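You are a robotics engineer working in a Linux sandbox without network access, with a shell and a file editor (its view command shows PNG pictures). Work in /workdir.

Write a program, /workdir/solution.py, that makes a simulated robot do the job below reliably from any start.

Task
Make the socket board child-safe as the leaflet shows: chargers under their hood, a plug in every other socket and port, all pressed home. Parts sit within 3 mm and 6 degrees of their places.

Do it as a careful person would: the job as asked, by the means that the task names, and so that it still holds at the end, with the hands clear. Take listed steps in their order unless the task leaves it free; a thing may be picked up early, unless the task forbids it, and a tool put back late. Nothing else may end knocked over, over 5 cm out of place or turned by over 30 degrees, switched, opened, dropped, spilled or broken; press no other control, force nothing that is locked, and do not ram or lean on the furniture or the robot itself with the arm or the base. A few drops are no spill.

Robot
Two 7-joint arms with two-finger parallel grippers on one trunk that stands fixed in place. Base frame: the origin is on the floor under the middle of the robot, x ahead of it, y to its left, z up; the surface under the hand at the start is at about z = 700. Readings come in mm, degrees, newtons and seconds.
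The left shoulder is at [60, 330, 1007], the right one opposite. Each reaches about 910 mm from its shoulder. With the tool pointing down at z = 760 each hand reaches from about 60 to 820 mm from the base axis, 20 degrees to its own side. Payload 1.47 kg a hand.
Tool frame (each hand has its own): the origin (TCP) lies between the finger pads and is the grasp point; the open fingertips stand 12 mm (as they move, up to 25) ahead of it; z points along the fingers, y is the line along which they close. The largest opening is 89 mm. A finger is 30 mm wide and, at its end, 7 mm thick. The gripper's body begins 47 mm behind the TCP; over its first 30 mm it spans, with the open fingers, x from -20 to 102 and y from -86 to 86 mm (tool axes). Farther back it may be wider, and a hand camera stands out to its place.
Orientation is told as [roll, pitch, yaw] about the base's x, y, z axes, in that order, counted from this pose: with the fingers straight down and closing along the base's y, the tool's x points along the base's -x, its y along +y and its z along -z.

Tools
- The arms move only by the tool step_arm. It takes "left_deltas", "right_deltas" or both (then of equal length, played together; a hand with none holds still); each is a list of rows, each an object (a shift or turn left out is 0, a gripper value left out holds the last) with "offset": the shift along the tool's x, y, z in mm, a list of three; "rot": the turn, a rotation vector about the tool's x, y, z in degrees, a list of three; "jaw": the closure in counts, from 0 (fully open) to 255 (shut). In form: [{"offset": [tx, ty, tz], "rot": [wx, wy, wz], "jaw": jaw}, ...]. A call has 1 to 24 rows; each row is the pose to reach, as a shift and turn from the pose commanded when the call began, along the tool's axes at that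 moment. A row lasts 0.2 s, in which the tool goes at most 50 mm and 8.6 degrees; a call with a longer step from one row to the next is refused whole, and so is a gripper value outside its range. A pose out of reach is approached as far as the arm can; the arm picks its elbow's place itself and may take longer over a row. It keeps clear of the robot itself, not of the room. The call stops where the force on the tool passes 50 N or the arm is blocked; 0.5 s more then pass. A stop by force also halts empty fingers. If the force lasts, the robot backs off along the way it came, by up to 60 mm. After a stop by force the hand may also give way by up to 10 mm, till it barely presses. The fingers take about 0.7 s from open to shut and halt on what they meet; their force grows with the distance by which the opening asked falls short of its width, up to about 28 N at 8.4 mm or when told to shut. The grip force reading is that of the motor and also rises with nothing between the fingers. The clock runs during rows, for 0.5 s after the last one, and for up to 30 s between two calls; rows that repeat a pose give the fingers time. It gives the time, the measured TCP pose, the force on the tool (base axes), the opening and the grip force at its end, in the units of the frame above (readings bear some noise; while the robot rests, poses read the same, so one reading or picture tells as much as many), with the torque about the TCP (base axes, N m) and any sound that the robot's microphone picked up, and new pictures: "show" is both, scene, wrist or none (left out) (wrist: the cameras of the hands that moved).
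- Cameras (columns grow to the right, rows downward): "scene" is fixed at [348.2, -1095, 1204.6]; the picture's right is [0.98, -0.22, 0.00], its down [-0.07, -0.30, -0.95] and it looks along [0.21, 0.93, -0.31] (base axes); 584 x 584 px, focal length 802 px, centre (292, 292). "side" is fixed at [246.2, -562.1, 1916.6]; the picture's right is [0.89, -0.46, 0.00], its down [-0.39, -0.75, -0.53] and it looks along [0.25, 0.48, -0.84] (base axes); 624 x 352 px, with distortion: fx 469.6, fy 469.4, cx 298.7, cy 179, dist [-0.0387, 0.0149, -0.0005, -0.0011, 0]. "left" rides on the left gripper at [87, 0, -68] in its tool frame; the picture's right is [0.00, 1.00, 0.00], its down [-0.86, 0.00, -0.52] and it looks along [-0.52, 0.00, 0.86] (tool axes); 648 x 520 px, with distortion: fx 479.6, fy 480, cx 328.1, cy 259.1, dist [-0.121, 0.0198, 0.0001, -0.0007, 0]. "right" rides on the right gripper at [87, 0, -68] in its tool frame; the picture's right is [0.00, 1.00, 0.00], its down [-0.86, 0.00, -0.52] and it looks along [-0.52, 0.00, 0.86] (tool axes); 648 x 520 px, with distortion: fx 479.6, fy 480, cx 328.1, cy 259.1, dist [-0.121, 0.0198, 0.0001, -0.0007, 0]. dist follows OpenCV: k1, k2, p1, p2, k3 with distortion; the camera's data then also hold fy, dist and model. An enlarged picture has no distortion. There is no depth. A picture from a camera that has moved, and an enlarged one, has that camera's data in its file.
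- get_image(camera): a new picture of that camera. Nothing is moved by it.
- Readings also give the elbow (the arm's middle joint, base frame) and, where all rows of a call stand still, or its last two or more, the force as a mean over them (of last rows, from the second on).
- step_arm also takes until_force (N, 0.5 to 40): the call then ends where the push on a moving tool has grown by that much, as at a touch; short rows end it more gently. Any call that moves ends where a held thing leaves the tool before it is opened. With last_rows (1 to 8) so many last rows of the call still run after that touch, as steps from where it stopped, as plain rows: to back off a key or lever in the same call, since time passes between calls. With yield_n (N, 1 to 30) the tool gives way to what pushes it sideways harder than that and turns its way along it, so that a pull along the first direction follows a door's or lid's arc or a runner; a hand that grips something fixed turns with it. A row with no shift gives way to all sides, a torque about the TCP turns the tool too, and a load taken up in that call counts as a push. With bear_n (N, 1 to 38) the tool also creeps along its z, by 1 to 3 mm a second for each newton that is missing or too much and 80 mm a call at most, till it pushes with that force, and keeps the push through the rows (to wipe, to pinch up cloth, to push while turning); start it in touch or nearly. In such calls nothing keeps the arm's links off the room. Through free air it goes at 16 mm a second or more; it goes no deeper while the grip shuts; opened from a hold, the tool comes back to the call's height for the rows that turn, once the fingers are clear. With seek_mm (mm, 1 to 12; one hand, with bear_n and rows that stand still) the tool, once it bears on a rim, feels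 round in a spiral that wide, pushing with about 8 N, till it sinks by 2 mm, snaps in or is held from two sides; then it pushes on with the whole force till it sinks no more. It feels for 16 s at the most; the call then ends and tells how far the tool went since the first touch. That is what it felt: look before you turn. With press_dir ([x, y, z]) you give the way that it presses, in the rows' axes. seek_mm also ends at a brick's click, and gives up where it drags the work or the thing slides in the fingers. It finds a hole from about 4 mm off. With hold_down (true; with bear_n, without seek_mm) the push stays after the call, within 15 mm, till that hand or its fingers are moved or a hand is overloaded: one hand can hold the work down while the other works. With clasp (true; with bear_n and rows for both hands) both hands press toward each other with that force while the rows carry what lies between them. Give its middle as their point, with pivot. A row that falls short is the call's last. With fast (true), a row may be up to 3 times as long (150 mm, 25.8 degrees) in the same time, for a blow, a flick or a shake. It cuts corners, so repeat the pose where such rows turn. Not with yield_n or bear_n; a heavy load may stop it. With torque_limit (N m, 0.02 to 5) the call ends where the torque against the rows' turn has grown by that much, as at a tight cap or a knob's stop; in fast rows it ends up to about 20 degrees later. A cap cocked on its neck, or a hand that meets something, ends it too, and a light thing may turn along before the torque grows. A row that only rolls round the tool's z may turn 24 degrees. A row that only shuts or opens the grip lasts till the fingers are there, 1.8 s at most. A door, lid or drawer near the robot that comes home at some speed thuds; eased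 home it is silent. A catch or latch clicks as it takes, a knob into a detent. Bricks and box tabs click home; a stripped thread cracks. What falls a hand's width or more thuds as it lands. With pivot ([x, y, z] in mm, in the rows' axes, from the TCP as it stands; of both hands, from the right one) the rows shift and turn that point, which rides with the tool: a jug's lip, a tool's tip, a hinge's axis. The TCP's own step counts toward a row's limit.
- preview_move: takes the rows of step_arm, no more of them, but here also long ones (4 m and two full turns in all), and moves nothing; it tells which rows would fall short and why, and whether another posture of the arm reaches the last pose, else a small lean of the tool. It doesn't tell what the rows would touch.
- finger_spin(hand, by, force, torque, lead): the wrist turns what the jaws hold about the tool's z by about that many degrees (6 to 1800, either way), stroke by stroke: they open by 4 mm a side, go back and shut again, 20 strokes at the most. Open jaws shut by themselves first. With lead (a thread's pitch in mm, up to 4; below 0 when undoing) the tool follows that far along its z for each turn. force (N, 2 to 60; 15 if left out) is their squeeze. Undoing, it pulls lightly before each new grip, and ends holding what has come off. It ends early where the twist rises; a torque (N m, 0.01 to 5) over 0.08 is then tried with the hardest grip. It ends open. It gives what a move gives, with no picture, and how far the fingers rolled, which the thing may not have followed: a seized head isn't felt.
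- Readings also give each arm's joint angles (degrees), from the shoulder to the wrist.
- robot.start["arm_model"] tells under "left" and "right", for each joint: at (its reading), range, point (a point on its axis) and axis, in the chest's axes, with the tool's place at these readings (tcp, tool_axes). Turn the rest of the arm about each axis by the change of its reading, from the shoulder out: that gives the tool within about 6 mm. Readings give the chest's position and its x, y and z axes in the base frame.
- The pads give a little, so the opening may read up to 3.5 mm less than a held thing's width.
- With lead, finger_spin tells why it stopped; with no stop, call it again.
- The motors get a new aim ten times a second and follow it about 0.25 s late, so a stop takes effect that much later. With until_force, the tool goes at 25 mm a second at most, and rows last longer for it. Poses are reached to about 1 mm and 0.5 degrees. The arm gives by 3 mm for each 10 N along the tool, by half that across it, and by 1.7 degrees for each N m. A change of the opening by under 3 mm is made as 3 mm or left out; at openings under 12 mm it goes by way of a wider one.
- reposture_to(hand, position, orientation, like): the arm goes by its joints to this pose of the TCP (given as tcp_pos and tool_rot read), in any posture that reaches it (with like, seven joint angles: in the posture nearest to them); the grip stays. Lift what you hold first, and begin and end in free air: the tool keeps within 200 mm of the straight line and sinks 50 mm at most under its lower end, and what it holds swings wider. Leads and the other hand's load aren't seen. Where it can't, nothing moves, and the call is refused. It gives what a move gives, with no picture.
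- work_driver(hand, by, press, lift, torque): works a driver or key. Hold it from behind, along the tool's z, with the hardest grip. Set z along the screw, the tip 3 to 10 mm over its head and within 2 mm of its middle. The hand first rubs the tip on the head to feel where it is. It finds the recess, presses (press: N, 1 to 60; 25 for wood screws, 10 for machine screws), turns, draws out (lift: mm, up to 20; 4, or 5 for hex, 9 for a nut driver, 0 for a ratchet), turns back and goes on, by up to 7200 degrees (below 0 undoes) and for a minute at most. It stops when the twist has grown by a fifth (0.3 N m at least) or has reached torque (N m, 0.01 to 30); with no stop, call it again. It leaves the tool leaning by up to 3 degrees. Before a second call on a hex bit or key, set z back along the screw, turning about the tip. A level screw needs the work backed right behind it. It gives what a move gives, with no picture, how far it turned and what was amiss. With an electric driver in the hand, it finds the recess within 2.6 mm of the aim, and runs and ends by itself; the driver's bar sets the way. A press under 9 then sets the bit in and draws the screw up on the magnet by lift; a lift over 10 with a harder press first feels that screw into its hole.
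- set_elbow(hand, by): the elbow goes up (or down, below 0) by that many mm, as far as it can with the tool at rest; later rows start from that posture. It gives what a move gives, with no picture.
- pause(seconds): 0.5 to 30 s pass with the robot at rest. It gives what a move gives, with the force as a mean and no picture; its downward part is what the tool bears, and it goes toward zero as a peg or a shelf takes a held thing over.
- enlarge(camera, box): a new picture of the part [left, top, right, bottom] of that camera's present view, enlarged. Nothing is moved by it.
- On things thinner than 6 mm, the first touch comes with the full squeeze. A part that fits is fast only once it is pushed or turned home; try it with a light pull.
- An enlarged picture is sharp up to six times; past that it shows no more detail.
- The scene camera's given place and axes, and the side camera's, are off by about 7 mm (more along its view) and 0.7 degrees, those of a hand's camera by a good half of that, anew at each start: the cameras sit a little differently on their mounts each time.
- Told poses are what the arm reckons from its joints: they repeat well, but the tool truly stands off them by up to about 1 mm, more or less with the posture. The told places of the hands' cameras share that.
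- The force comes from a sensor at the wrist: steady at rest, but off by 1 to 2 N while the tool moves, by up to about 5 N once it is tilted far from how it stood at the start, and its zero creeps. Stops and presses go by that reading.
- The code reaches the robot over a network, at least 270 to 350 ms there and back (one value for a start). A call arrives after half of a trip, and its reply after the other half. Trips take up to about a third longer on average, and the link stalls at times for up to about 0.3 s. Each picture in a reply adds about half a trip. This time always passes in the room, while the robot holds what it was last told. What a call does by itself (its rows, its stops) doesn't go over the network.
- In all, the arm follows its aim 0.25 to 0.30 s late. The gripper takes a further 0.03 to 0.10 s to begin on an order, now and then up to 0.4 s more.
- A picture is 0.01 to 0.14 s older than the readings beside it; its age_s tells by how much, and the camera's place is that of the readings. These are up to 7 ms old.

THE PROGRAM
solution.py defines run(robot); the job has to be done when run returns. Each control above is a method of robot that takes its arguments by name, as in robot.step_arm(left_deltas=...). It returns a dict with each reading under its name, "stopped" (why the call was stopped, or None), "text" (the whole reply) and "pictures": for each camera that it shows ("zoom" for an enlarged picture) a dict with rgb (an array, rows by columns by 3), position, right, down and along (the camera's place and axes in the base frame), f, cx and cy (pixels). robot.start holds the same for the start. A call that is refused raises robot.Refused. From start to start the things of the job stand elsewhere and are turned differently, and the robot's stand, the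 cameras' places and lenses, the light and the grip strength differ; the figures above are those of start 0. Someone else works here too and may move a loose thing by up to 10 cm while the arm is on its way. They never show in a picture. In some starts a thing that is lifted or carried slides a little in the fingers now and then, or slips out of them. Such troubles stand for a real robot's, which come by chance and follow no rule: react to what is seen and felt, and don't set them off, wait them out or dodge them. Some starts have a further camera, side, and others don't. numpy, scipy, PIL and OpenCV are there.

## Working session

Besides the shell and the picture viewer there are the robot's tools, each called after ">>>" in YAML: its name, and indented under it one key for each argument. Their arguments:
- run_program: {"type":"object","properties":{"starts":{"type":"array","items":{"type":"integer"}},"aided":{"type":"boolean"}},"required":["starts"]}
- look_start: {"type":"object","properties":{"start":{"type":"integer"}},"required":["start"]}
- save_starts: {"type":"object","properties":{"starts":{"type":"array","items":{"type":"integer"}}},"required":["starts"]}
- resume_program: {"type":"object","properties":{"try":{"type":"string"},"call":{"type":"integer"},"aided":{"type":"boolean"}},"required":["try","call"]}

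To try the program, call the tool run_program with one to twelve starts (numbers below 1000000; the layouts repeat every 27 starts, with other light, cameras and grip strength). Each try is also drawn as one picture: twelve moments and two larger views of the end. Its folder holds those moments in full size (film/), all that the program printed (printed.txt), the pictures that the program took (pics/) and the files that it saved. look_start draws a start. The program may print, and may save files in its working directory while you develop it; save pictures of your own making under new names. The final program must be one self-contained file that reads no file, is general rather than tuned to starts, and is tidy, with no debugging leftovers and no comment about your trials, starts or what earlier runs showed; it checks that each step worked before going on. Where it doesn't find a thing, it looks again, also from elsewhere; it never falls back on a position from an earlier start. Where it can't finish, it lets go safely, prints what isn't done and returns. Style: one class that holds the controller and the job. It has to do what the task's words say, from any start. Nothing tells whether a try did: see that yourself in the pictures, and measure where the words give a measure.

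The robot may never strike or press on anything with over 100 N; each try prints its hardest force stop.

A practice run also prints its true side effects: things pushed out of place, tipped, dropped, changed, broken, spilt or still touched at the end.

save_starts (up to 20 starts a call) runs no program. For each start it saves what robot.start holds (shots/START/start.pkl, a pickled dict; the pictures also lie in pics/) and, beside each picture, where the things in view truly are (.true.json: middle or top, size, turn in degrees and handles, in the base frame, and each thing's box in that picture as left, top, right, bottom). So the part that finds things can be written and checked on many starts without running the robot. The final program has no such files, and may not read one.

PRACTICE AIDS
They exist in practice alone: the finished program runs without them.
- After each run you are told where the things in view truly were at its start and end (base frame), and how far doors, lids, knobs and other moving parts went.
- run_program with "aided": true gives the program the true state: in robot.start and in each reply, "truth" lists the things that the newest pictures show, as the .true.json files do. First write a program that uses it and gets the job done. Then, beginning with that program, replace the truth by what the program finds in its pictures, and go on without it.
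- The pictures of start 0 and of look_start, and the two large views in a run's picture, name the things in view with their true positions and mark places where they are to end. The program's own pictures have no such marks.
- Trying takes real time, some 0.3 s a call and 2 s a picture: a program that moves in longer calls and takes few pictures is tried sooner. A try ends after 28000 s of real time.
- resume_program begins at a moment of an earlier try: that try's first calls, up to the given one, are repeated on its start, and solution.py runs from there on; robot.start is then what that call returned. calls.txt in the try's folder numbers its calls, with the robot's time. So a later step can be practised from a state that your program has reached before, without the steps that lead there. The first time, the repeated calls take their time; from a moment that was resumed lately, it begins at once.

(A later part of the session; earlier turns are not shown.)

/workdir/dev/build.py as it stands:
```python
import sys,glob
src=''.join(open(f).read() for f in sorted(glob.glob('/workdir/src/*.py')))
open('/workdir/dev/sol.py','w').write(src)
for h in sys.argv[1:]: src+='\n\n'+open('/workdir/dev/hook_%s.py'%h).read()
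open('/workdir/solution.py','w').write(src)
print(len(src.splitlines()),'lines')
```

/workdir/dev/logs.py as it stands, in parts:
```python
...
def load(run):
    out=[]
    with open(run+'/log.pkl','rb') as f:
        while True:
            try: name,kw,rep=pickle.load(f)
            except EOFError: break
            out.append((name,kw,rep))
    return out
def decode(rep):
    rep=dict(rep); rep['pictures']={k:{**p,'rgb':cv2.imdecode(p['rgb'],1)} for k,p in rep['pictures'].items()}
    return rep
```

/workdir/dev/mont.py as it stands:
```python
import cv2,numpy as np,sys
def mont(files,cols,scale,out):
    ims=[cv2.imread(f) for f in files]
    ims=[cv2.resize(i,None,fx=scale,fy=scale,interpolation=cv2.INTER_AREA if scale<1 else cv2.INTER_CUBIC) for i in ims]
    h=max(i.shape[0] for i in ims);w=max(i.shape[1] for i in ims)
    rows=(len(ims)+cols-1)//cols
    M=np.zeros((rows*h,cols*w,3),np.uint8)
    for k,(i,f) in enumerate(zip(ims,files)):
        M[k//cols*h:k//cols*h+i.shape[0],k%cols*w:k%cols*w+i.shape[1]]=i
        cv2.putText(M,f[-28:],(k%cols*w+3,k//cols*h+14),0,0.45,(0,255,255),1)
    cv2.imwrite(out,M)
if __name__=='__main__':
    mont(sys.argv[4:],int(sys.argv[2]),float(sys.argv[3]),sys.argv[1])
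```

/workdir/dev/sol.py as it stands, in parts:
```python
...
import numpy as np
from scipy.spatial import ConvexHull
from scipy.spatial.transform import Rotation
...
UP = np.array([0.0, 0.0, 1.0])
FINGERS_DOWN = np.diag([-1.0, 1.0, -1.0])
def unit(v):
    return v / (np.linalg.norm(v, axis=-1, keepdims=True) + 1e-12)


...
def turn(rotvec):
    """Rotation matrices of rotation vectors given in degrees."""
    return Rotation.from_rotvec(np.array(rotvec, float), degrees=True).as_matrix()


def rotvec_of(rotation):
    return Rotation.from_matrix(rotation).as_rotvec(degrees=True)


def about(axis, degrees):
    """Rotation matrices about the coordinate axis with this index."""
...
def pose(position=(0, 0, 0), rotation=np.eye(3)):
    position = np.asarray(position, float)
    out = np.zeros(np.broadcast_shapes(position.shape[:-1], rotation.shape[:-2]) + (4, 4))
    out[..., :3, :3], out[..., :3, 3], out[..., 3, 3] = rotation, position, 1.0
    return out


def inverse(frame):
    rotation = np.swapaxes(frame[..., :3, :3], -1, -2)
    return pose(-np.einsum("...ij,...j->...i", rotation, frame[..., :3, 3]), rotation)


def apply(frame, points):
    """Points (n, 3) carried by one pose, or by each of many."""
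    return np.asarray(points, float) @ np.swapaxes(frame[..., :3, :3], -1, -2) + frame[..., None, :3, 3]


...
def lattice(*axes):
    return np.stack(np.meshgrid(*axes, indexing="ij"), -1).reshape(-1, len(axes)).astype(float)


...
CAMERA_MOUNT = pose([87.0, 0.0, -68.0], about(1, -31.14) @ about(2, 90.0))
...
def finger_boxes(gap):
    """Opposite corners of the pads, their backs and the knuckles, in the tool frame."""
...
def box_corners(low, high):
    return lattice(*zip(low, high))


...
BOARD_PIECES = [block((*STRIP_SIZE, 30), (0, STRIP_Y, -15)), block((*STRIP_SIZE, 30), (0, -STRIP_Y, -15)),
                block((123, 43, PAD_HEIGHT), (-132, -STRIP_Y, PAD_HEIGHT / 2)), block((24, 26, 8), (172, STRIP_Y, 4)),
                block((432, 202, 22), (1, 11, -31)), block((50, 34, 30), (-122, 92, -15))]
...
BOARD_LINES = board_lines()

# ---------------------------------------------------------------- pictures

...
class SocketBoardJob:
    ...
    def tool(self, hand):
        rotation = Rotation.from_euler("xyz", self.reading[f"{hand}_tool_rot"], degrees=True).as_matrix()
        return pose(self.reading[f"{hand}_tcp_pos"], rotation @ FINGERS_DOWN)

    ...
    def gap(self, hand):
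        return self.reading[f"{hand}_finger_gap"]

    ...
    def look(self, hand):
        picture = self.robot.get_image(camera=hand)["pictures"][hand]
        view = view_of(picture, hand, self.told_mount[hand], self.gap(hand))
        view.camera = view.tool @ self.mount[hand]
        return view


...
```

>>> run_program:
  starts: [3,11,10,12]

```text
start 3: the program ran to its end; ended at 36 s after 18 calls; force stops 0; side effects: none; picture: runs/011_start3/film.png
truly, at the start (base frame, mm): socket board middle [660.0, -2.0, 739.0], turned -170.0 degrees; wall charger middle [586.0, 405.0, 747.0], turned -90.0 degrees; wall charger middle [650.0, 405.0, 747.0], turned -90.0 degrees; wall charger middle [714.0, 405.0, 747.0], turned -90.0 degrees; three-pin safety plug middle [706.0, 222.0, 732.0], turned 142.0 degrees; three-pin safety plug middle [864.0, 255.0, 732.0], turned -60.0 degrees; three-pin safety plug middle [745.0, 497.0, 717.0], turned 153.0 degrees; three-pin safety plug middle [840.0, 420.0, 732.0], turned -72.0 degrees; three-pin safety plug middle [621.0, 505.0, 717.0], turned -56.0 degrees; three-pin safety plug middle [886.0, 181.0, 732.0], turned 82.0 degrees; two-pin safety plug middle [600.0, -245.0, 735.0], turned -90.0 degrees; two-pin safety plug middle [655.0, -245.0, 735.0], turned -90.0 degrees; two-pin safety plug middle [710.0, -245.0, 735.0], turned -90.0 degrees; port plug middle [591.0, -320.0, 738.0], turned -90.0 degrees; port plug middle [637.0, -320.0, 738.0], turned -90.0 degrees; port plug middle [683.0, -320.0, 738.0], turned -90.0 degrees
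truly, at the end (base frame, mm): socket board middle [660.0, -2.0, 739.0], turned -170.0 degrees; wall charger middle [586.0, 405.0, 747.0], turned -90.0 degrees; wall charger middle [650.0, 405.0, 747.0], turned -90.0 degrees; wall charger middle [714.0, 405.0, 747.0], turned -90.0 degrees; three-pin safety plug middle [706.0, 222.0, 732.0], turned 142.0 degrees; three-pin safety plug middle [864.0, 255.0, 732.0], turned -60.0 degrees; three-pin safety plug middle [745.0, 497.0, 717.0], turned 153.0 degrees; three-pin safety plug middle [840.0, 420.0, 732.0], turned -72.0 degrees; three-pin safety plug middle [621.0, 505.0, 717.0], turned -56.0 degrees; three-pin safety plug middle [886.0, 181.0, 732.0], turned 82.0 degrees; two-pin safety plug middle [600.0, -245.0, 735.0], turned -90.0 degrees; two-pin safety plug middle [655.0, -245.0, 735.0], turned -90.0 degrees; two-pin safety plug middle [710.0, -245.0, 735.0], turned -90.0 degrees; port plug middle [591.0, -320.0, 738.0], turned -90.0 degrees; port plug middle [637.0, -320.0, 738.0], turned -90.0 degrees; port plug middle [683.0, -320.0, 738.0], turned -90.0 degrees
left [1.3 0.4] [-23.3   1.6   6.3  95.5  11.7  51.8 -21.8] [-57.   2.  41.  96.  10.  51. -21.] 14.0
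left [1.1 0.5] [-11.2  -2.6  18.8 100.5  -4.2  48.7   9.8] [-32.  -3.  39. 100.  -3.  49.   9.] 16.8
left [1.3 0.5] [  5.7  13.3  28.6  81.6 -25.8  59.3  40.9] [ 48.  12. -22.  83. -11.  56.  33.] 19.3
left [2.  0.5] [-21.5 -17.4  -6.6 113.1  -1.6  83.9 -27.5] [ -7. -18. -18. 112.  -6.  85. -24.] 23.3
right [0.5 0.4] [-23.8   1.5   6.6  95.4  11.4  51.9 -21.5] [-61.   2.  44.  96.  10.  51. -21.] 25.6
right [1.2 0.5] [-11.6  -2.5  19.4 100.5  -5.4  48.9  10.7] [-31.  -3.  38. 100.  -3.  49.   9.] 28.2
right [1.4 0.5] [  4.6  12.3  29.   83.  -25.3  58.1  40.3] [ 48.  12. -22.  83. -11.  56.  33.] 31.5
right [3.3 0.2] [-22.  -17.2  -5.8 112.9  -1.6  84.4 -27.3] [ -7. -18. -18. 112.  -5.  85. -24.] 36.3

start 11: the program ran to its end; ended at 38 s after 18 calls; force stops 0; side effects: none; picture: runs/011_start11/film.png
truly, at the start (base frame, mm): socket board middle [641.0, -74.0, 739.0], turned -173.0 degrees; wall charger middle [536.0, 405.0, 747.0], turned -90.0 degrees; wall charger middle [600.0, 405.0, 747.0], turned -90.0 degrees; wall charger middle [664.0, 405.0, 747.0], turned -90.0 degrees; three-pin safety plug middle [712.0, 498.0, 718.0], turned -10.0 degrees; three-pin safety plug middle [872.0, 307.0, 732.0], turned -173.0 degrees; three-pin safety plug middle [625.0, 145.0, 732.0], turned -5.0 degrees; three-pin safety plug middle [826.0, 422.0, 732.0], turned -72.0 degrees; three-pin safety plug middle [675.0, 543.0, 716.0], turned 145.0 degrees; three-pin safety plug middle [754.0, 374.0, 732.0], turned -53.0 degrees; two-pin safety plug middle [550.0, -245.0, 735.0], turned -90.0 degrees; two-pin safety plug middle [605.0, -245.0, 735.0], turned -90.0 degrees; two-pin safety plug middle [660.0, -245.0, 735.0], turned -90.0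 degrees; port plug middle [541.0, -320.0, 738.0], turned -90.0 degrees; port plug middle [587.0, -320.0, 738.0], turned -90.0 degrees; port plug middle [633.0, -320.0, 738.0], turned -90.0 degrees
truly, at the end (base frame, mm): socket board middle [641.0, -74.0, 739.0], turned -173.0 degrees; wall charger middle [536.0, 405.0, 747.0], turned -90.0 degrees; wall charger middle [600.0, 405.0, 747.0], turned -90.0 degrees; wall charger middle [664.0, 405.0, 747.0], turned -90.0 degrees; three-pin safety plug middle [712.0, 498.0, 718.0], turned -10.0 degrees; three-pin safety plug middle [872.0, 307.0, 732.0], turned -173.0 degrees; three-pin safety plug middle [625.0, 145.0, 732.0], turned -5.0 degrees; three-pin safety plug middle [826.0, 422.0, 732.0], turned -72.0 degrees; three-pin safety plug middle [675.0, 543.0, 716.0], turned 145.0 degrees; three-pin safety plug middle [754.0, 374.0, 732.0], turned -53.0 degrees; two-pin safety plug middle [550.0, -245.0, 735.0], turned -90.0 degrees; two-pin safety plug middle [605.0, -245.0, 735.0], turned -90.0 degrees; two-pin safety plug middle [660.0, -245.0, 735.0], turned -90.0 degrees; port plug middle [541.0, -320.0, 738.0], turned -90.0 degrees; port plug middle [587.0, -320.0, 738.0], turned -90.0 degrees; port plug middle [633.0, -320.0, 738.0], turned -90.0 degrees
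left [1.  0.3] [-22.5   1.3   5.5  95.8  11.1  51.4 -21.3] [-50.   2.  33.  96.  10.  51. -21.] 12.8
left [1.2 0.1] [-10.4  -2.4  18.4 100.1  -5.1  49.6  10.3] [ 35.  -2. -26. 100.  -8.  50.  12.] 15.8
left [1.6 0.2] [  2.2  13.5  32.2  81.8 -26.6  59.3  41. ] [ 48.  12. -21.  82. -11.  56.  33.] 19.1
left [3.2 0.4] [-21.3 -17.7  -6.3 113.3  -1.8  84.  -27. ] [ -7. -18. -18. 112.  -5.  85. -24.] 24.2
right [1.6 0.2] [-23.2   1.3   6.   95.5  11.7  51.8 -22. ] [-60.   2.  43.  96.  10.  52. -21.] 26.5
right [1.  0.2] [-11.2  -2.7  18.7 100.6  -4.5  49.    9.9] [-27.  -3.  34. 100.  -3.  49.   9.] 29.2
right [1.7 0.4] [  5.2  12.8  28.5  81.9 -24.8  58.8  40. ] [ 47.  12. -20.  83. -11.  56.  33.] 32.5
right [3.3 0.2] [-21.8 -17.6  -6.  113.1  -1.7  84.4 -27.3] [ -7. -18. -18. 112.  -6.  85. -24.] 37.5

start 10: the program ran to its end; ended at 37 s after 18 calls; force stops 0; side effects: none; picture: runs/011_start10/film.png
truly, at the start (base frame, mm): socket board middle [663.0, -70.0, 740.0], turned -90.0 degrees; wall charger middle [536.0, 305.0, 747.0], turned -90.0 degrees; wall charger middle [600.0, 305.0, 747.0], turned -90.0 degrees; wall charger middle [664.0, 305.0, 747.0], turned -90.0 degrees; three-pin safety plug middle [706.0, 393.0, 717.0], turned 62.0 degrees; three-pin safety plug middle [764.0, 278.0, 732.0], turned 25.0 degrees; three-pin safety plug middle [884.0, 181.0, 732.0], turned -165.0 degrees; three-pin safety plug middle [816.0, 55.0, 732.0], turned -4.0 degrees; three-pin safety plug middle [706.0, 208.0, 735.0], turned 168.0 degrees; three-pin safety plug middle [853.0, 265.0, 732.0], turned -170.0 degrees; two-pin safety plug middle [550.0, -345.0, 735.0], turned -90.0 degrees; two-pin safety plug middle [605.0, -345.0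, 735.0], turned -90.0 degrees; two-pin safety plug middle [660.0, -345.0, 735.0], turned -90.0 degrees; port plug middle [541.0, -420.0, 738.0], turned -90.0 degrees; port plug middle [587.0, -420.0, 738.0], turned -90.0 degrees; port plug middle [633.0, -420.0, 738.0], turned -90.0 degrees
truly, at the end (base frame, mm): socket board middle [663.0, -70.0, 740.0], turned -90.0 degrees; wall charger middle [536.0, 305.0, 747.0], turned -90.0 degrees; wall charger middle [600.0, 305.0, 747.0], turned -90.0 degrees; wall charger middle [664.0, 305.0, 747.0], turned -90.0 degrees; three-pin safety plug middle [706.0, 393.0, 717.0], turned 62.0 degrees; three-pin safety plug middle [764.0, 278.0, 732.0], turned 25.0 degrees; three-pin safety plug middle [884.0, 181.0, 732.0], turned -165.0 degrees; three-pin safety plug middle [816.0, 55.0, 732.0], turned -4.0 degrees; three-pin safety plug middle [706.0, 208.0, 735.0], turned 168.0 degrees; three-pin safety plug middle [853.0, 265.0, 732.0], turned -170.0 degrees; two-pin safety plug middle [550.0, -345.0, 735.0], turned -90.0 degrees; two-pin safety plug middle [605.0, -345.0, 735.0], turned -90.0 degrees; two-pin safety plug middle [660.0, -345.0, 735.0], turned -90.0 degrees; port plug middle [541.0, -420.0, 738.0], turned -90.0 degrees; port plug middle [587.0, -420.0, 738.0], turned -90.0 degrees; port plug middle [633.0, -420.0, 738.0], turned -90.0 degrees
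left [1.2 0.4] [-23.2   1.7   6.2  95.1  11.4  52.2 -21.6] [-59.   2.  42.  96.  10.  51. -21.] 13.7
left [1.2 0.5] [-11.2  -2.9  19.1 101.1  -4.9  48.5  10.4] [-31.  -3.  38. 100.  -3.  49.   9.] 16.4
left [0.7 0.4] [  5.   12.7  28.8  82.3 -25.2  58.6  40.4] [ 48.  12. -22.  83. -11.  56.  33.] 19.7
left [2.8 0.2] [-22.5 -17.2  -5.6 113.   -1.4  84.2 -27.7] [ -7. -18. -18. 112.  -5.  85. -24.] 24.6
right [0.6 0.3] [-24.1   1.4   6.9  95.6  11.7  51.8 -22. ] [-59.   2.  42.  96.  10.  51. -21.] 27.3
right [0.7 0.2] [-11.8  -2.4  19.5 100.2  -4.8  49.5  10.1] [-30.  -3.  37. 100.  -3.  49.   9.] 29.9
right [0.4 0.6] [  4.9  12.8  29.1  82.2 -26.   58.7  40.8] [ 48.  12. -21.  83. -11.  56.  33.] 32.5
right [2.6 0.7] [-21.9 -17.1  -6.5 112.7  -1.3  84.5 -27.8] [ -7. -18. -18. 112.  -6.  85. -24.] 36.6

start 12: the program ran to its end; ended at 37 s after 18 calls; force stops 0; side effects: none; picture: runs/011_start12/film.png
truly, at the start (base frame, mm): socket board middle [652.0, -143.0, 739.0], turned -1.0 degrees; wall charger middle [586.0, 355.0, 747.0], turned -90.0 degrees; wall charger middle [650.0, 355.0, 747.0], turned -90.0 degrees; wall charger middle [714.0, 355.0, 747.0], turned -90.0 degrees; three-pin safety plug middle [653.0, 97.0, 732.0], turned -79.0 degrees; three-pin safety plug middle [576.0, 161.0, 732.0], turned -103.0 degrees; three-pin safety plug middle [796.0, 350.0, 732.0], turned 11.0 degrees; three-pin safety plug middle [766.0, 123.0, 732.0], turned 42.0 degrees; three-pin safety plug middle [683.0, 449.0, 718.0], turned -32.0 degrees; three-pin safety plug middle [858.0, 306.0, 732.0], turned -160.0 degrees; two-pin safety plug middle [600.0, -295.0, 735.0], turned -90.0 degrees; two-pin safety plug middle [655.0, -295.0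, 735.0], turned -90.0 degrees; two-pin safety plug middle [710.0, -295.0, 735.0], turned -90.0 degrees; port plug middle [591.0, -370.0, 738.0], turned -90.0 degrees; port plug middle [637.0, -370.0, 738.0], turned -90.0 degrees; port plug middle [683.0, -370.0, 738.0], turned -90.0 degrees
truly, at the end (base frame, mm): socket board middle [652.0, -143.0, 739.0], turned -1.0 degrees; wall charger middle [586.0, 355.0, 747.0], turned -90.0 degrees; wall charger middle [650.0, 355.0, 747.0], turned -90.0 degrees; wall charger middle [714.0, 355.0, 747.0], turned -90.0 degrees; three-pin safety plug middle [653.0, 97.0, 732.0], turned -79.0 degrees; three-pin safety plug middle [576.0, 161.0, 732.0], turned -103.0 degrees; three-pin safety plug middle [796.0, 350.0, 732.0], turned 11.0 degrees; three-pin safety plug middle [766.0, 123.0, 732.0], turned 42.0 degrees; three-pin safety plug middle [683.0, 449.0, 718.0], turned -32.0 degrees; three-pin safety plug middle [858.0, 306.0, 732.0], turned -160.0 degrees; two-pin safety plug middle [600.0, -295.0, 735.0], turned -90.0 degrees; two-pin safety plug middle [655.0, -295.0, 735.0], turned -90.0 degrees; two-pin safety plug middle [710.0, -295.0, 735.0], turned -90.0 degrees; port plug middle [591.0, -370.0, 738.0], turned -90.0 degrees; port plug middle [637.0, -370.0, 738.0], turned -90.0 degrees; port plug middle [683.0, -370.0, 738.0], turned -90.0 degrees
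left [1.8 0.4] [-23.3   1.8   6.   95.2  11.7  51.9 -22.1] [-57.   2.  40.  96.  10.  51. -21.] 13.6
left [1.2 0.2] [-11.   -2.3  18.6  99.9  -4.9  49.5  10.1] [-30.  -3.  38. 100.  -3.  49.   9.] 16.3
left [0.8 0.5] [  5.7  12.7  28.1  82.6 -25.9  58.2  41.2] [ 47.  12. -21.  83. -11.  56.  33.] 19.6
left [1.1 0.2] [-21.8 -16.7  -6.1 112.1  -1.7  84.7 -27.6] [ -7. -18. -18. 112.  -5.  85. -24.] 24.4
right [1.2 0.4] [-23.3   1.5   6.2  95.4  11.9  52.  -22. ] [-59.   2.  42.  96.  10.  51. -21.] 26.7
right [1.7 0.2] [-11.2  -2.6  18.8 100.8  -4.6  48.6   9.8] [-30.  -3.  37. 100.  -3.  49.   9.] 29.3
right [1.1 0.1] [  5.5  13.   28.5  82.  -25.5  58.7  40.8] [ 48.  12. -21.  83. -11.  56.  33.] 31.8
right [1.6 0.1] [-22.1 -16.8  -5.8 112.1  -1.7  84.7 -27.4] [ -7. -18. -18. 112.  -5.  85. -24.] 36.6
```

```bash
cd /workdir; ls runs/011_start3 runs/011_start3/pics; python dev/mont.py dev/m1.png 3 1 $(ls runs/011_start11/pics/*.png | grep -v 000_)
```

```text
runs/011_start3:
calls.txt
film
film.png
log.pkl
pics
printed.txt
solution.py

runs/011_start3/pics:
000_left.json
000_left.png
000_right.json
000_right.png
000_scene.json
000_scene.png
000_side.json
000_side.png
008_left.json
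008_left.png
011_left.json
011_left.png
013_left.json
013_left.png
017_right.json
017_right.png
019_right.json
019_right.png
022_right.json
022_right.png
```

View /workdir/dev/m1.png

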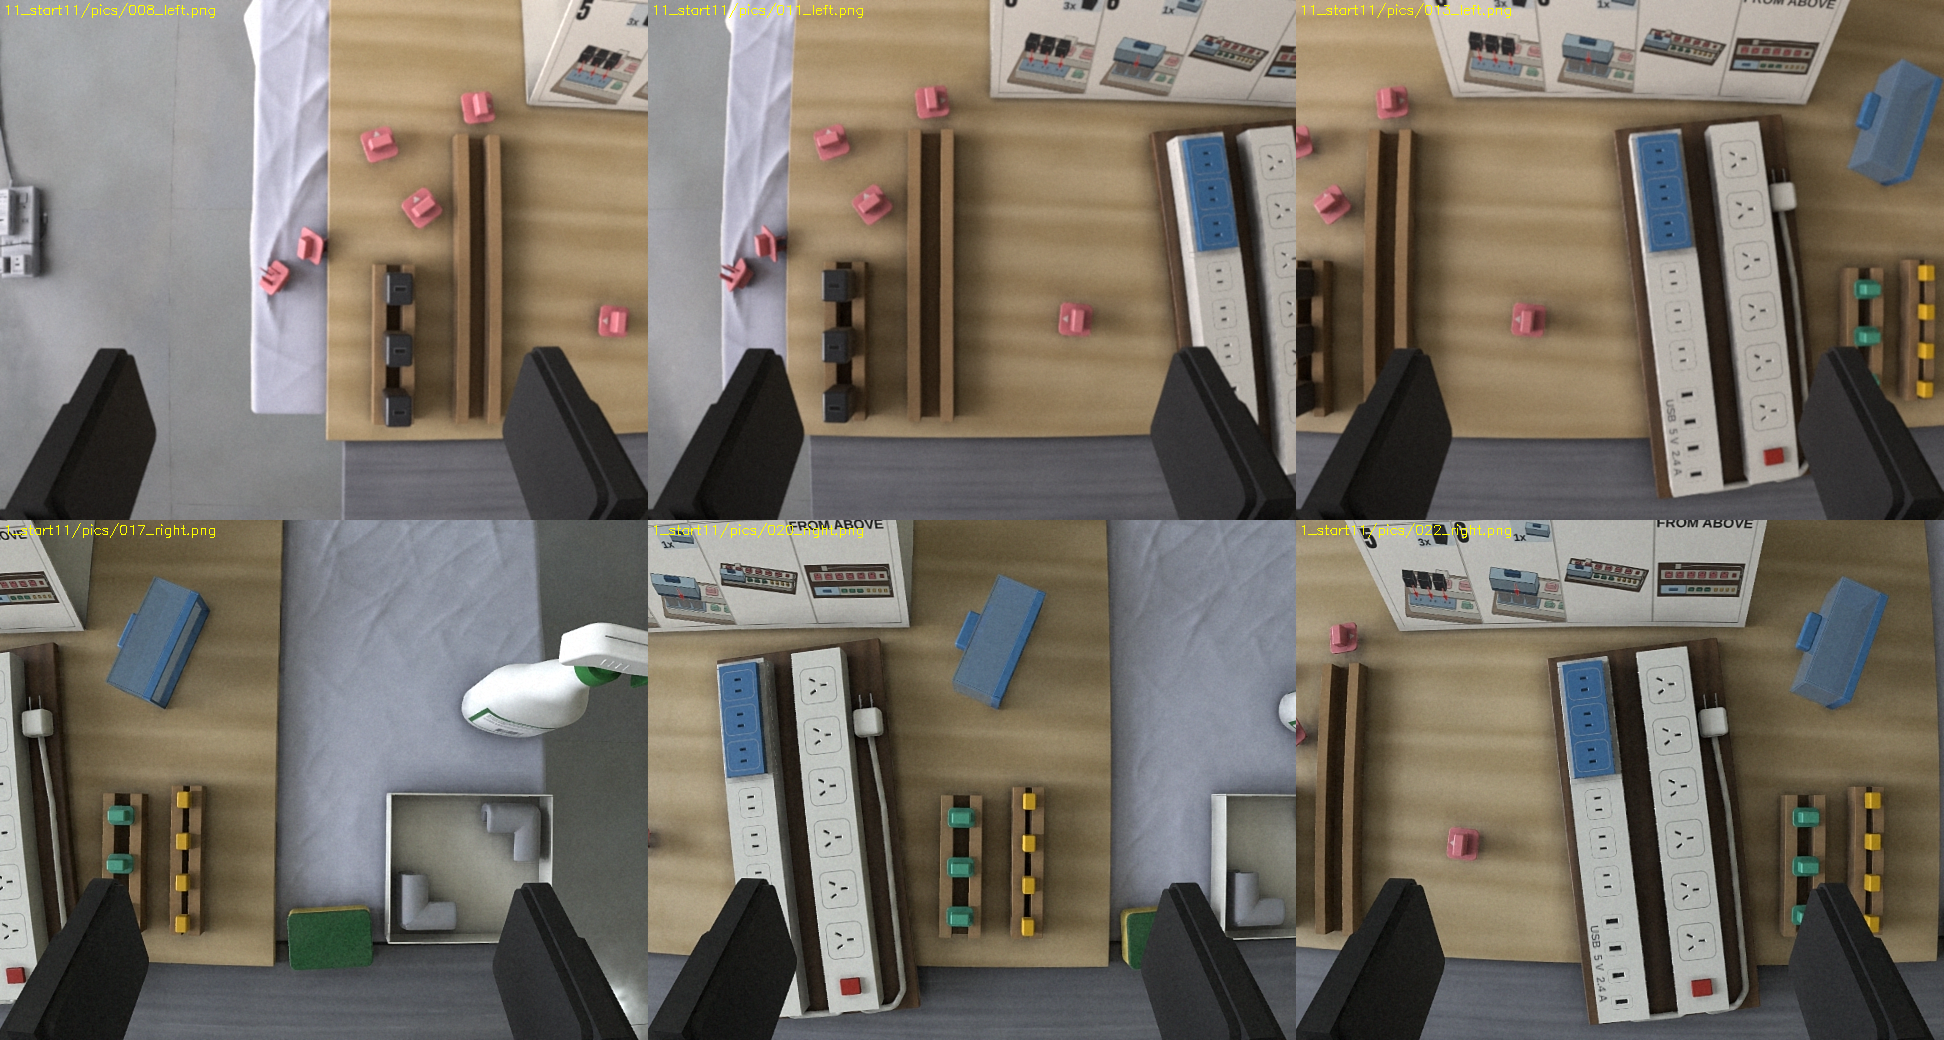

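```bash
cd /workdir; cat > src/c_vision.py <<'E'
# ---------------------------------------------------------------- pictures

def told_frame(picture):
    """The camera's pose as the robot reckons it; its axes are right, down and along."""
    axes = np.column_stack([picture["right"], picture["down"], picture["along"]])
    return pose(picture["position"], Rotation.from_matrix(axes).as_matrix())


def view_of(picture, told_mount, gap):
    """A picture freed of distortion, with the pose and the opening of the hand that took it."""
    rgb = picture["rgb"]
    inside = np.ones(rgb.shape[:2], np.uint8)
    lens = np.array([[picture["f"], 0, picture["cx"]], [0, picture.get("fy", picture["f"]), picture["cy"]], [0, 0, 1]])
    ideal = lens.copy()
    ideal[1, 1] = picture["f"]
    if "dist" in picture:
        ideal[:2, 2] += 20
        size = (rgb.shape[1] + 40, rgb.shape[0] + 40)
        maps = cv2.initUndistortRectifyMap(lens, np.array(picture["dist"]), None, ideal, size, cv2.CV_32FC1)
        rgb = cv2.remap(rgb, *maps, cv2.INTER_CUBIC, borderMode=cv2.BORDER_REPLICATE)
        inside = cv2.remap(inside, *maps, cv2.INTER_NEAREST)
    camera = told_frame(picture)
    return SimpleNamespace(rgb=rgb.astype(np.float32), inside=inside, f=picture["f"], centre=ideal[:2, 2], gap=gap,
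                           camera=camera, tool=camera @ inverse(told_mount))


def develop(view, mount, white):
    """Gives a view its true camera pose, its colour measures and the mask of what the fingers leave clear."""
    view.camera = view.tool @ mount
    smooth = np.log(cv2.GaussianBlur(view.rgb, (0, 0), 1.0) / np.float32(white) + 4)
    view.red, view.blue = smooth[..., 0] - smooth[..., 1], smooth[..., 2] - smooth[..., 1]
    view.light, view.pale = smooth.mean(2), smooth.min(2)
    view.grey = np.log(cv2.GaussianBlur(view.rgb.mean(2), (0, 0), 0.6) + 4)
    view.clear = view.inside.copy()
    for low, high in finger_boxes(view.gap):
        margin = np.sign(high - low) * 0.9
        paint(view.clear, view, apply(view.tool, box_corners(low - margin, high + margin)), 0)
    view.masks = {}
    return view


def project(view, points):
    """Pixels of points in the base frame."""
    local = (points - view.camera[:3, 3]) @ view.camera[:3, :3]
    return view.f * local[..., :2] / np.maximum(local[..., 2:], 1.0) + view.centre


def grain(view, points):
    """The width of a pixel at these points."""
    return np.maximum((points - view.camera[:3, 3]) @ view.camera[:3, 2], 1.0) / view.f


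def rays(view, pixels):
    """Directions in the base frame through these pixels, scaled to unit depth."""
    flat = (pixels - view.centre) / view.f
    return np.concatenate([flat, np.ones_like(flat[..., :1])], -1) @ view.camera[:3, :3].T


def on_level(view, pixels, z):
    """Where the rays through these pixels meet a level plane."""
    direction = rays(view, pixels)
    return view.camera[:3, 3] + direction * (z - view.camera[2, 3]) / np.minimum(direction[..., 2:], -0.05)


def sample(image, pixels, outside=0.0):
    """An image's values at pixels given as a list or as a table."""
    table = np.float32(pixels if pixels.ndim == 3 else pixels[None])
    if not table.size:
        return np.zeros(pixels.shape[:-1], image.dtype)
    values = cv2.remap(image, table, None, cv2.INTER_LINEAR, borderValue=outside)
    return values if pixels.ndim == 3 else values[0]


def fill_hull(canvas, pixels, value):
    hull = cv2.convexHull(np.int32(np.round(np.clip(pixels, -2e4, 2e4) * 8)))
    cv2.fillConvexPoly(canvas, hull, value, shift=3)


def paint(canvas, view, points, value):
    """Fills the outline of a convex thing."""
    fill_hull(canvas, project(view, points), value)


def paint_pieces(canvas, view, pieces, frame, value):
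    for piece in pieces:
        paint(canvas, view, apply(frame, piece.points), value)


def soft(excess):
    return np.clip(0.5 + 0.5 * excess, 0.0, 1.0)


# ---------------------------------------------------------------- fitting shapes to edges

def match_edges(view, image, frame, points, normals, shade, reach, contrast, clear):
    """Finds the edge or line near each model point, across the given direction in the picture.

    shade is 0 where the image falls outward, else the sign of a thin line. Each find is a plane through the camera.
    """
    placed = apply(frame, points)
    pixels, width = project(view, placed), grain(view, placed)
    stride = max(1.0, 0.3 / np.median(width)) if shade.any() else 1.0
    count = int(max(2.0, reach / np.median(width) / stride)) + 3
    steps = np.arange(-count, count + 1)
    across = pixels[:, None] + (stride * steps)[:, None] * normals[:, None]
    along = stride * (normals[:, ::-1] * [1, -1])[:, None]
    profile = np.mean([sample(image, across + shift * along) for shift in (-1.5, 0, 1.5)], axis=0)
    line = profile[:, 2:-2] - (profile[:, :-4] + profile[:, 4:]) / 2
    fall = (profile[:, :-4] + profile[:, 1:-3] - profile[:, 3:-1] - profile[:, 4:]) / 2
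    response = np.where(shade[:, None] == 0, fall, shade[:, None] * line - 0.25 * abs(profile[:, :-4] - profile[:, 4:]))
    usable = cv2.erode(sample(clear, across), np.ones((1, 5)))[:, 2:-2] > 0
    best = 1 + np.argmax((response * usable * np.exp(-0.7 * (steps[2:-2] / count) ** 2))[:, 1:-1], axis=1)
    before, top, after = (response[np.arange(len(best)), best + i] for i in (-1, 0, 1))
    offset = stride * (steps[2:-2][best] + np.clip(0.5 * (after - before) / np.maximum(2 * top - before - after, 1e-6),
                                                   -0.5, 0.5))
    tried = usable[:, count - 2]
    found = tried & usable[np.arange(len(best)), best] & (top > contrast) & (top >= before) & (top >= after)
    edge = (pixels + offset[:, None] * normals)[found]
    planes = unit(np.cross(rays(view, edge), rays(view, edge + along[found, 0])))
    return SimpleNamespace(view=view, points=points[found], planes=planes @ view.camera[:3, :3], tried=tried.sum(),
                           shade=shade[found], sigma=0.08 + 0.3 * width[found])


def misfit(match, frame, camera):
    """How far each model point lies from the plane of its edge."""
    return np.sum(apply(inverse(camera) @ frame, match.points) * match.planes, axis=1)


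def agreement(matches, frame):
    """The share of the sought edge points that lie where this pose puts them, and their number."""
    close = sum((abs(misfit(match, frame, match.view.camera)) < 2.5 * match.sigma).sum() for match in matches)
    return close / max(sum(match.tried for match in matches), 1), close


def nudge(vector):
    return pose(vector[:3], turn(vector[3:]))


def settle(frame, matches, reach, expected, basis, spread):
    """The pose that best fits the edges; spread is how far it may stray from the expected one in basis' axes."""
    points = np.vstack([match.points for match in matches])
    planes = np.vstack([match.planes @ match.view.camera[:3, :3].T for match in matches]) @ basis[:3, :3]
    sigma = np.concatenate([match.sigma for match in matches])
    to_basis = inverse(basis)
    for tolerance in (reach, reach / 2, reach / 4):
        error = np.concatenate([misfit(match, frame, match.view.camera) for match in matches])
        slopes = np.hstack([planes, np.radians(np.cross(apply(to_basis @ frame, points), planes))])
        tolerance = np.maximum(tolerance, 1.5 * sigma)
        weight = 0.25 / (tolerance * (1 + (error / tolerance) ** 2)) ** 2
        stray = to_basis @ frame @ inverse(expected) @ basis
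        stray = np.concatenate([stray[:3, 3], rotvec_of(stray[:3, :3])])
        stiffness = 1 / np.square(spread)
        step = np.linalg.solve(slopes.T @ (weight[:, None] * slopes) + np.diag(stiffness),
                               -slopes.T @ (weight * error) - stiffness * stray)
        frame = basis @ nudge(step) @ to_basis @ frame
    return frame


def picture_normals(view, frame, points, normals):
    """Outward directions in the picture of level model edges."""
    ahead = project(view, apply(frame, points + np.cross(UP, normals))) - project(view, apply(frame, points))
    return unit(ahead[:, ::-1] * [-1, 1])


# ---------------------------------------------------------------- the board

def board_template(cell):
    """The board from above, as paleness and as blueness, with a margin."""
    half = int(232 / cell)
    pale, blue = np.zeros((2, 2 * half + 1, 2 * half + 1), np.float32)
    for canvas, piece, value in ((pale, 4, -1), (pale, 0, 1), (pale, 1, 1), (pale, 2, -0.3), (blue, 2, 1)):
        fill_hull(canvas, BOARD_PIECES[piece].points[:, :2] / cell + half, value)
    pale[pale < 0] *= pale[pale > 0].sum() / -pale[pale < 0].sum()
    return pale, blue


def guess_board(view, level):
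    """The board's rough pose, by matching its look from above."""
    cell, corner = 4.0, np.array([50.0, -750.0])
    ticks = np.stack(np.meshgrid(np.arange(290), np.arange(376)), -1) * cell + corner
    pixels = project(view, np.dstack([ticks, np.full(ticks.shape[:2], level)]))
    clear = sample(view.clear, pixels) > 0
    pale = sample(view.pale, pixels)
    pale = np.clip(pale - np.percentile(pale[clear], 93) + 0.6, -0.5, 0.5) * clear
    blue = np.clip(sample(view.blue - view.red, pixels) - 0.3, -0.3, 0.5) * clear
    templates, best = board_template(cell), (-np.inf,)
    half = len(templates[0]) // 2
    for yaw in range(0, 360, 3):
        spin = cv2.getRotationMatrix2D((half, half), -yaw, 1.0)
        score = sum(cv2.matchTemplate(np.float32(image), cv2.warpAffine(template, spin, template.shape), cv2.TM_CCORR)
                    for image, template in zip((pale, blue), templates))
        _, top, _, place = cv2.minMaxLoc(score)
        best = max(best, (top, yaw, place))
    return pose([*((np.array(best[2]) + half) * cell + corner), level], about(2, best[1]))


def match_board(view, frame, reach, clear):
    """Matches the rims of the strips and, once near, the printed outlines."""
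    lines = BOARD_LINES
    eye = apply(inverse(frame), view.camera[None, :3, 3])
    turned_away = np.sum((eye - lines.points) * lines.normals, axis=1) < 0
    chosen = np.where(lines.shade == 0, turned_away, reach < 5)
    points, shade = lines.points[chosen], lines.shade[chosen]
    normals = picture_normals(view, frame, points, lines.normals[chosen])
    match = match_edges(view, view.grey, frame, points, normals, shade, reach, np.where(shade == 0, 0.25, 0.02), clear)
    match.sigma[match.shade == 0] += 0.2
    return match


def fit_board(view, frame, spread, clear, reaches=(12, 8, 4, 2, 1, 0.6)):
    """The board's pose in one view, and the edges that tell it."""
    expected = frame
    for reach in reaches:
        match = match_board(view, frame, reach, clear)
        frame = settle(frame, [match], reach, expected, expected, spread)
    return frame, match


def calibrate(matches, board, mount):
    """The camera's true mount and the board's pose, from views of the board from several sides."""
    def residuals(change):
        frame, camera = board @ nudge(change[:6]), mount @ nudge(change[6:])
        errors = [misfit(match, frame, match.view.tool @ camera) / (match.sigma + 0.2) for match in matches]
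        return np.concatenate(errors + [change[6:] / [3, 3, 3, 0.3, 0.3, 0.3]])

    change = least_squares(residuals, np.zeros(12), loss="soft_l1").x
    return mount @ nudge(change[6:]), board @ nudge(change[:6])


def white_of(view, board):
    """The colour that the camera gives to the white strips."""
    pixels = project(view, apply(board, lattice(np.arange(-60, 150, 3), [-67, -21, 20, 68], [0])))
    colours = sample(view.rgb, pixels)[sample(view.clear, pixels) > 0]
    white = np.median(colours, axis=0)
    return white / white.mean()


E
sed -i 's/^from scipy.spatial import ConvexHull/from scipy.optimize import least_squares\nfrom scipy.spatial import ConvexHull/' src/a_geometry.py
python dev/build.py
cat > dev/util.py <<'E'
import sys; sys.path.insert(0,'/workdir/dev')
from sol import *
import sol, pickle, time, logs, glob
np.set_printoptions(precision=2,suppress=True,linewidth=170)
TRUTH=pickle.load(open('/workdir/dev/truth.pkl','rb'))
def true_board(s):
    b=[x for x in TRUTH[s%27] if x['name']=='socket board'][0]
    R=about(2,b['yaw']); return pose(np.array(b['centre'])+R@[-1,-11,17.5],R)
def told_mounts(start):
    out={}
    for h in ('left','right'):
        R=Rotation.from_euler('xyz',start[h+'_tool_rot'],degrees=True).as_matrix()@FINGERS_DOWN
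        out[h]=inverse(pose(start[h+'_tcp_pos'],R))@told_frame(start['pictures'][h])
    return out
def views_of(run):
    L=logs.load(run); M=told_mounts(L[0][2]); out=[]; last=L[0][2]
    for k,(name,kw,rep) in enumerate(L):
        if not isinstance(rep,dict): continue
        if 'left_finger_gap' in rep: last=rep
        if name in('get_image','enlarge'):
            h=kw['camera']; p=list(logs.decode(rep)['pictures'].values())[0]
            v=view_of(p,M[h],last[h+'_finger_gap']); v.hand=h; v.zoom=name=='enlarge'; v.call=k
            out.append(develop(v,M[h],np.ones(3)))
    return out,M
def bgr(v,gain=1): return np.clip(v.rgb[:,:,::-1]*gain,0,255).astype(np.uint8).copy()
def dots(im,px,col,r=1):
    for p in px:
        if abs(p).max()<5000: cv2.circle(im,(int(p[0]*8),int(p[1]*8)),int(r*8),col,-1,cv2.LINE_AA,3)
def tile(ims,cols,scale=1,out='/workdir/dev/m1.png'):
    ims=[cv2.resize(i,None,fx=scale,fy=scale,interpolation=cv2.INTER_AREA if scale<1 else cv2.INTER_CUBIC) for i in ims]
    ims=[i if i.ndim==3 else cv2.cvtColor(i,cv2.COLOR_GRAY2BGR) for i in ims]
    h=max(i.shape[0] for i in ims);w=max(i.shape[1] for i in ims)
    M=np.zeros(((len(ims)+cols-1)//cols*h,cols*w,3),np.uint8)
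    for k,i in enumerate(ims): M[k//cols*h:k//cols*h+i.shape[0],k%cols*w:k%cols*w+i.shape[1]]=i
    cv2.imwrite(out,M)
def label(im,t): cv2.putText(im,t,(4,16),0,0.55,(0,255,255),1,cv2.LINE_AA); return im
E
cat > dev/t2.py <<'E'
from util import *
ims=[]
for s in (3,10,11,12):
    V,M=views_of(f'runs/011_start{s}')
    for v in (V[2],V[5]):
        t=time.time(); g=guess_board(v,757); t1=time.time()
        f,m=fit_board(v,g,[20,20,5,1,1,5],v.clear)
        T=true_board(s)
        print(s,v.hand,'guess',(g-T)[:3,3],rotvec_of(T[:3,:3].T@g[:3,:3]),'fit',(f-T)[:3,3],rotvec_of(T[:3,:3].T@f[:3,:3]),agreement([m],f),'%.2f %.2f'%(t1-t,time.time()-t1),white_of(v,f))
        im=bgr(v); im[v.clear==0]//=2; e=abs(misfit(m,f,v.camera))<2.5*m.sigma
        px=project(v,apply(f,m.points)); dots(im,px[e],(0,200,0),.7); dots(im,px[~e],(0,0,255),.7); ims.append(im)
tile(ims[::2]+ims[1:4:2],3)
E
python dev/t2.py
```

```text
681 lines
3 left guess [ 2.93 -3.01  0.5 ] [ 0.  0. -1.] fit [ 2.64 -1.31  4.2 ] [ 0.14  0.4  -0.15] (np.float64(0.9482758620689655), np.int64(495)) 0.68 0.02 [0.99 1.   1.02]
3 right guess [2.93 0.99 0.5 ] [ 0.  0. -1.] fit [ 0.15 -0.87  2.77] [ 0.32  0.46 -0.45] (np.float64(0.9635193133047211), np.int64(449)) 0.66 0.02 [1.01 1.   0.99]
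10 left guess [ 6.  -5.  -0.5] [ 0.  0. -0.] fit [ 4.67 -2.46 -4.28] [0.13 0.16 0.2 ] (np.float64(0.960552268244576), np.int64(487)) 0.65 0.02 [1.02 1.   0.99]
10 right guess [-2.   3.  -0.5] [ 0.  0. -0.] fit [-2.56  2.31  1.67] [-0.23  0.13 -0.14] (np.float64(0.9278752436647173), np.int64(476)) 0.68 0.02 [1.01 1.   0.99]
11 left guess [1.35 4.96 0.5 ] [ 0.  0. -1.] fit [ 3.19  4.65 -0.92] [-0.34  0.81  0.32] (np.float64(0.9302832244008714), np.int64(427)) 0.65 0.02 [1.03 1.   0.96]
11 right guess [-6.65  4.96  0.5 ] [ 0.  0. -1.] fit [-6.03  3.7  -1.83] [-0.45  0.09 -0.45] (np.float64(0.9849785407725322), np.int64(459)) 0.66 0.02 [0.99 1.01 0.99]
12 left guess [-0.81  3.98  0.5 ] [0. 0. 1.] fit [-1.71 -0.28  1.14] [-0.34 -0.1   0.23] (np.float64(0.9606741573033708), np.int64(342)) 0.66 0.02 [1.01 1.   0.99]
12 right guess [-0.81 -0.02  0.5 ] [0. 0. 1.] fit [-1.9  -1.52  6.47] [-0.21 -0.59  0.41] (np.float64(0.9056179775280899), np.int64(403)) 0.64 0.02 [0.98 1.   1.02]
```

View /workdir/dev/m1.png

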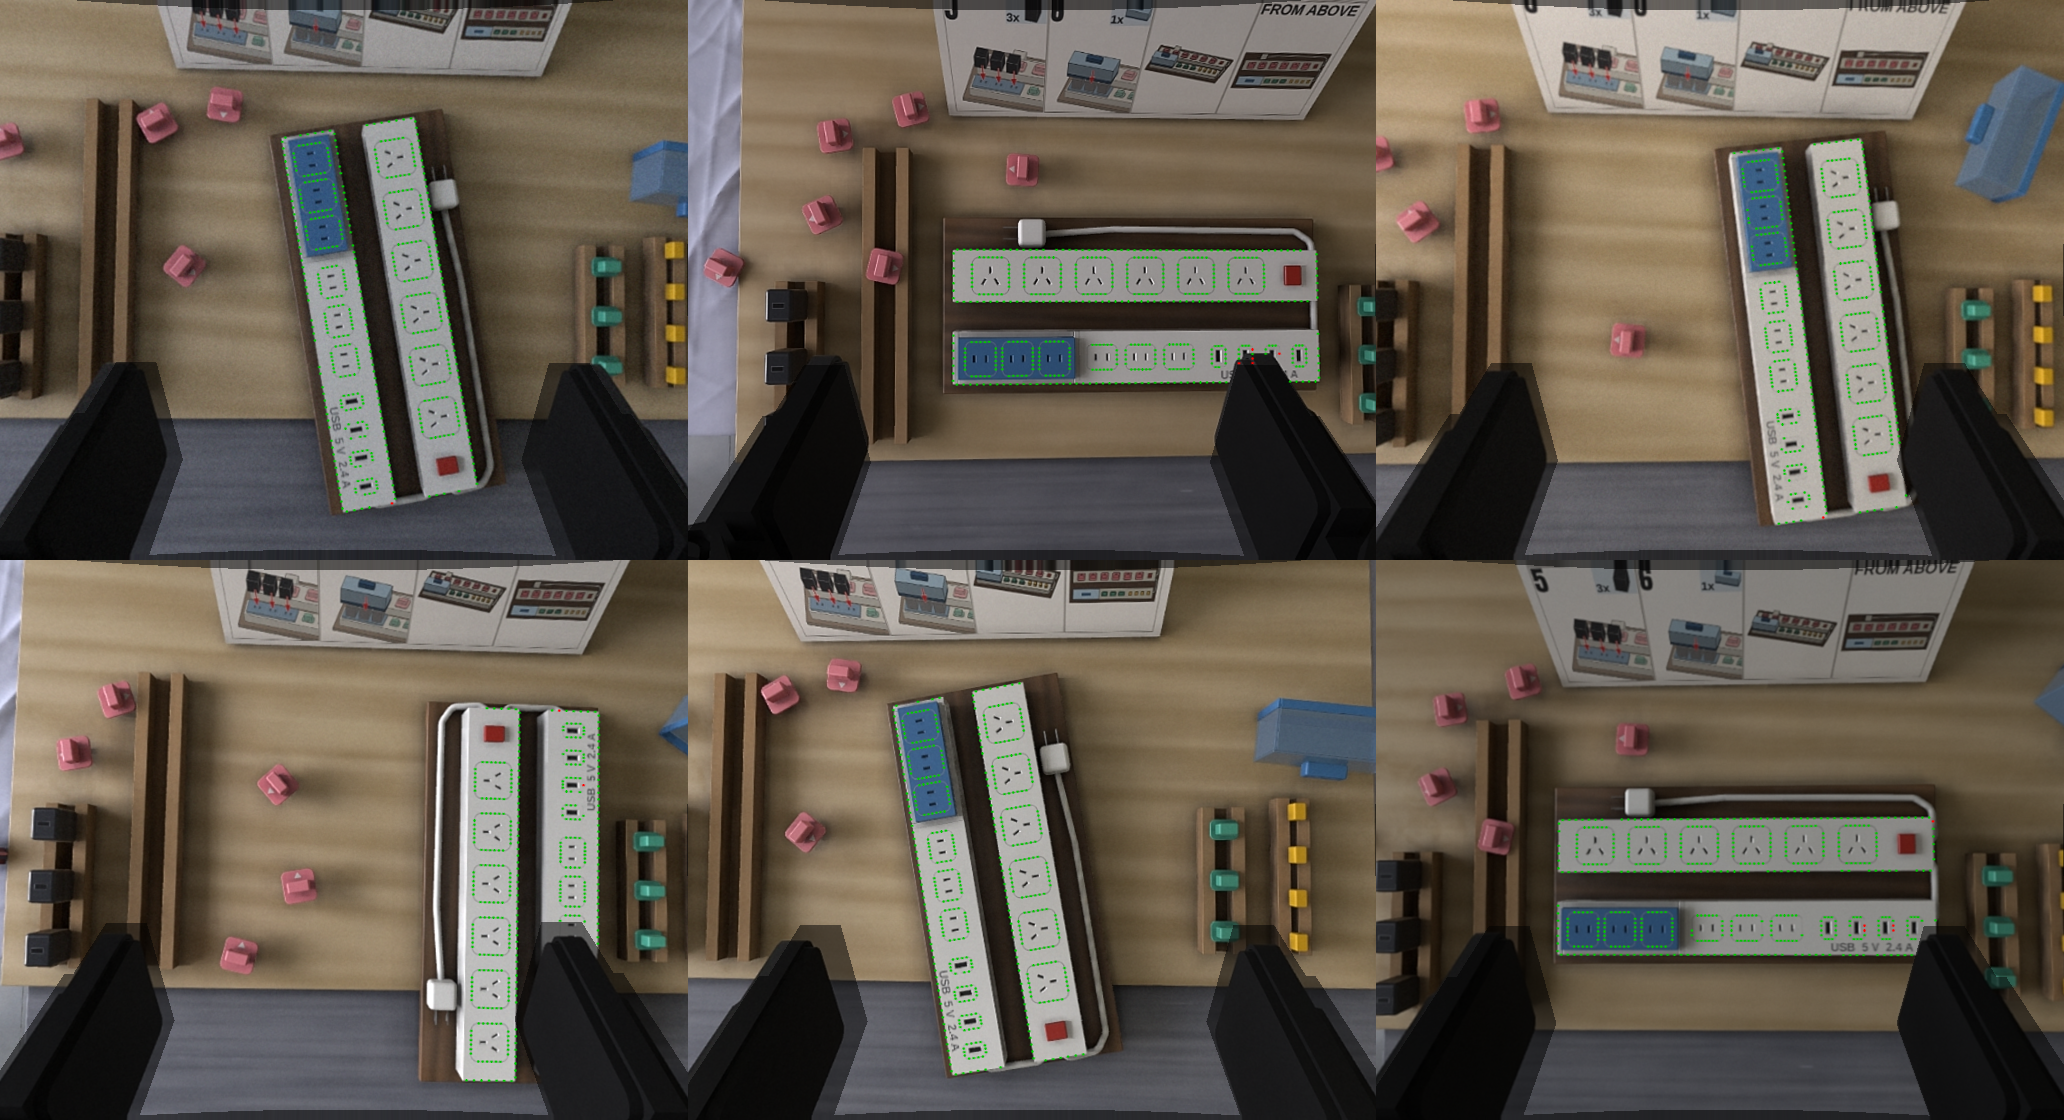

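```bash
cd /workdir; cat > dev/t3.py <<'E'
from util import *
# chroma scatter of all pixels, painted in their own colour
def scatter(views,lo=-99,hi=99):
    im=np.full((600,700,3),255,np.uint8)
    for v in views:
        m=(v.clear>0)&(v.light>lo)&(v.light<hi); r=v.red[m];b=v.blue[m];c=v.rgb[m][:,::-1]
        x=np.clip((r+1.75)*200,0,699).astype(int);y=np.clip((1-b)*200,0,599).astype(int)
        im[y,x]=np.clip(c*1.3,0,255)
    for t in np.arange(-2,2,.25):
        col=(0,0,0) if abs(t)<1e-6 else (200,200,200)
        cv2.line(im,(int((t+1.75)*200),0),(int((t+1.75)*200),599),col);cv2.line(im,(0,int((1-t)*200)),(699,int((1-t)*200)),col)
    return im
ims=[]
for s in (3,10,11,12):
    V,M=views_of(f'runs/011_start{s}'); ims.append(label(scatter(V),str(s)))
for pat in ('runs/008_start0/*_hoverz.pkl','runs/008_start0/*_side?.pkl'):
    V=[]
    for f in glob.glob(pat):
        p=pickle.load(open(f,'rb')); v=view_of(p,CAMERA_MOUNT,88.8); develop(v,CAMERA_MOUNT,np.ones(3)); v.clear[:]=1; V.append(v)
    ims.append(label(scatter(V),pat))
tile(ims,3,0.9)
E
python dev/t3.py
```

```text
(no output)
```

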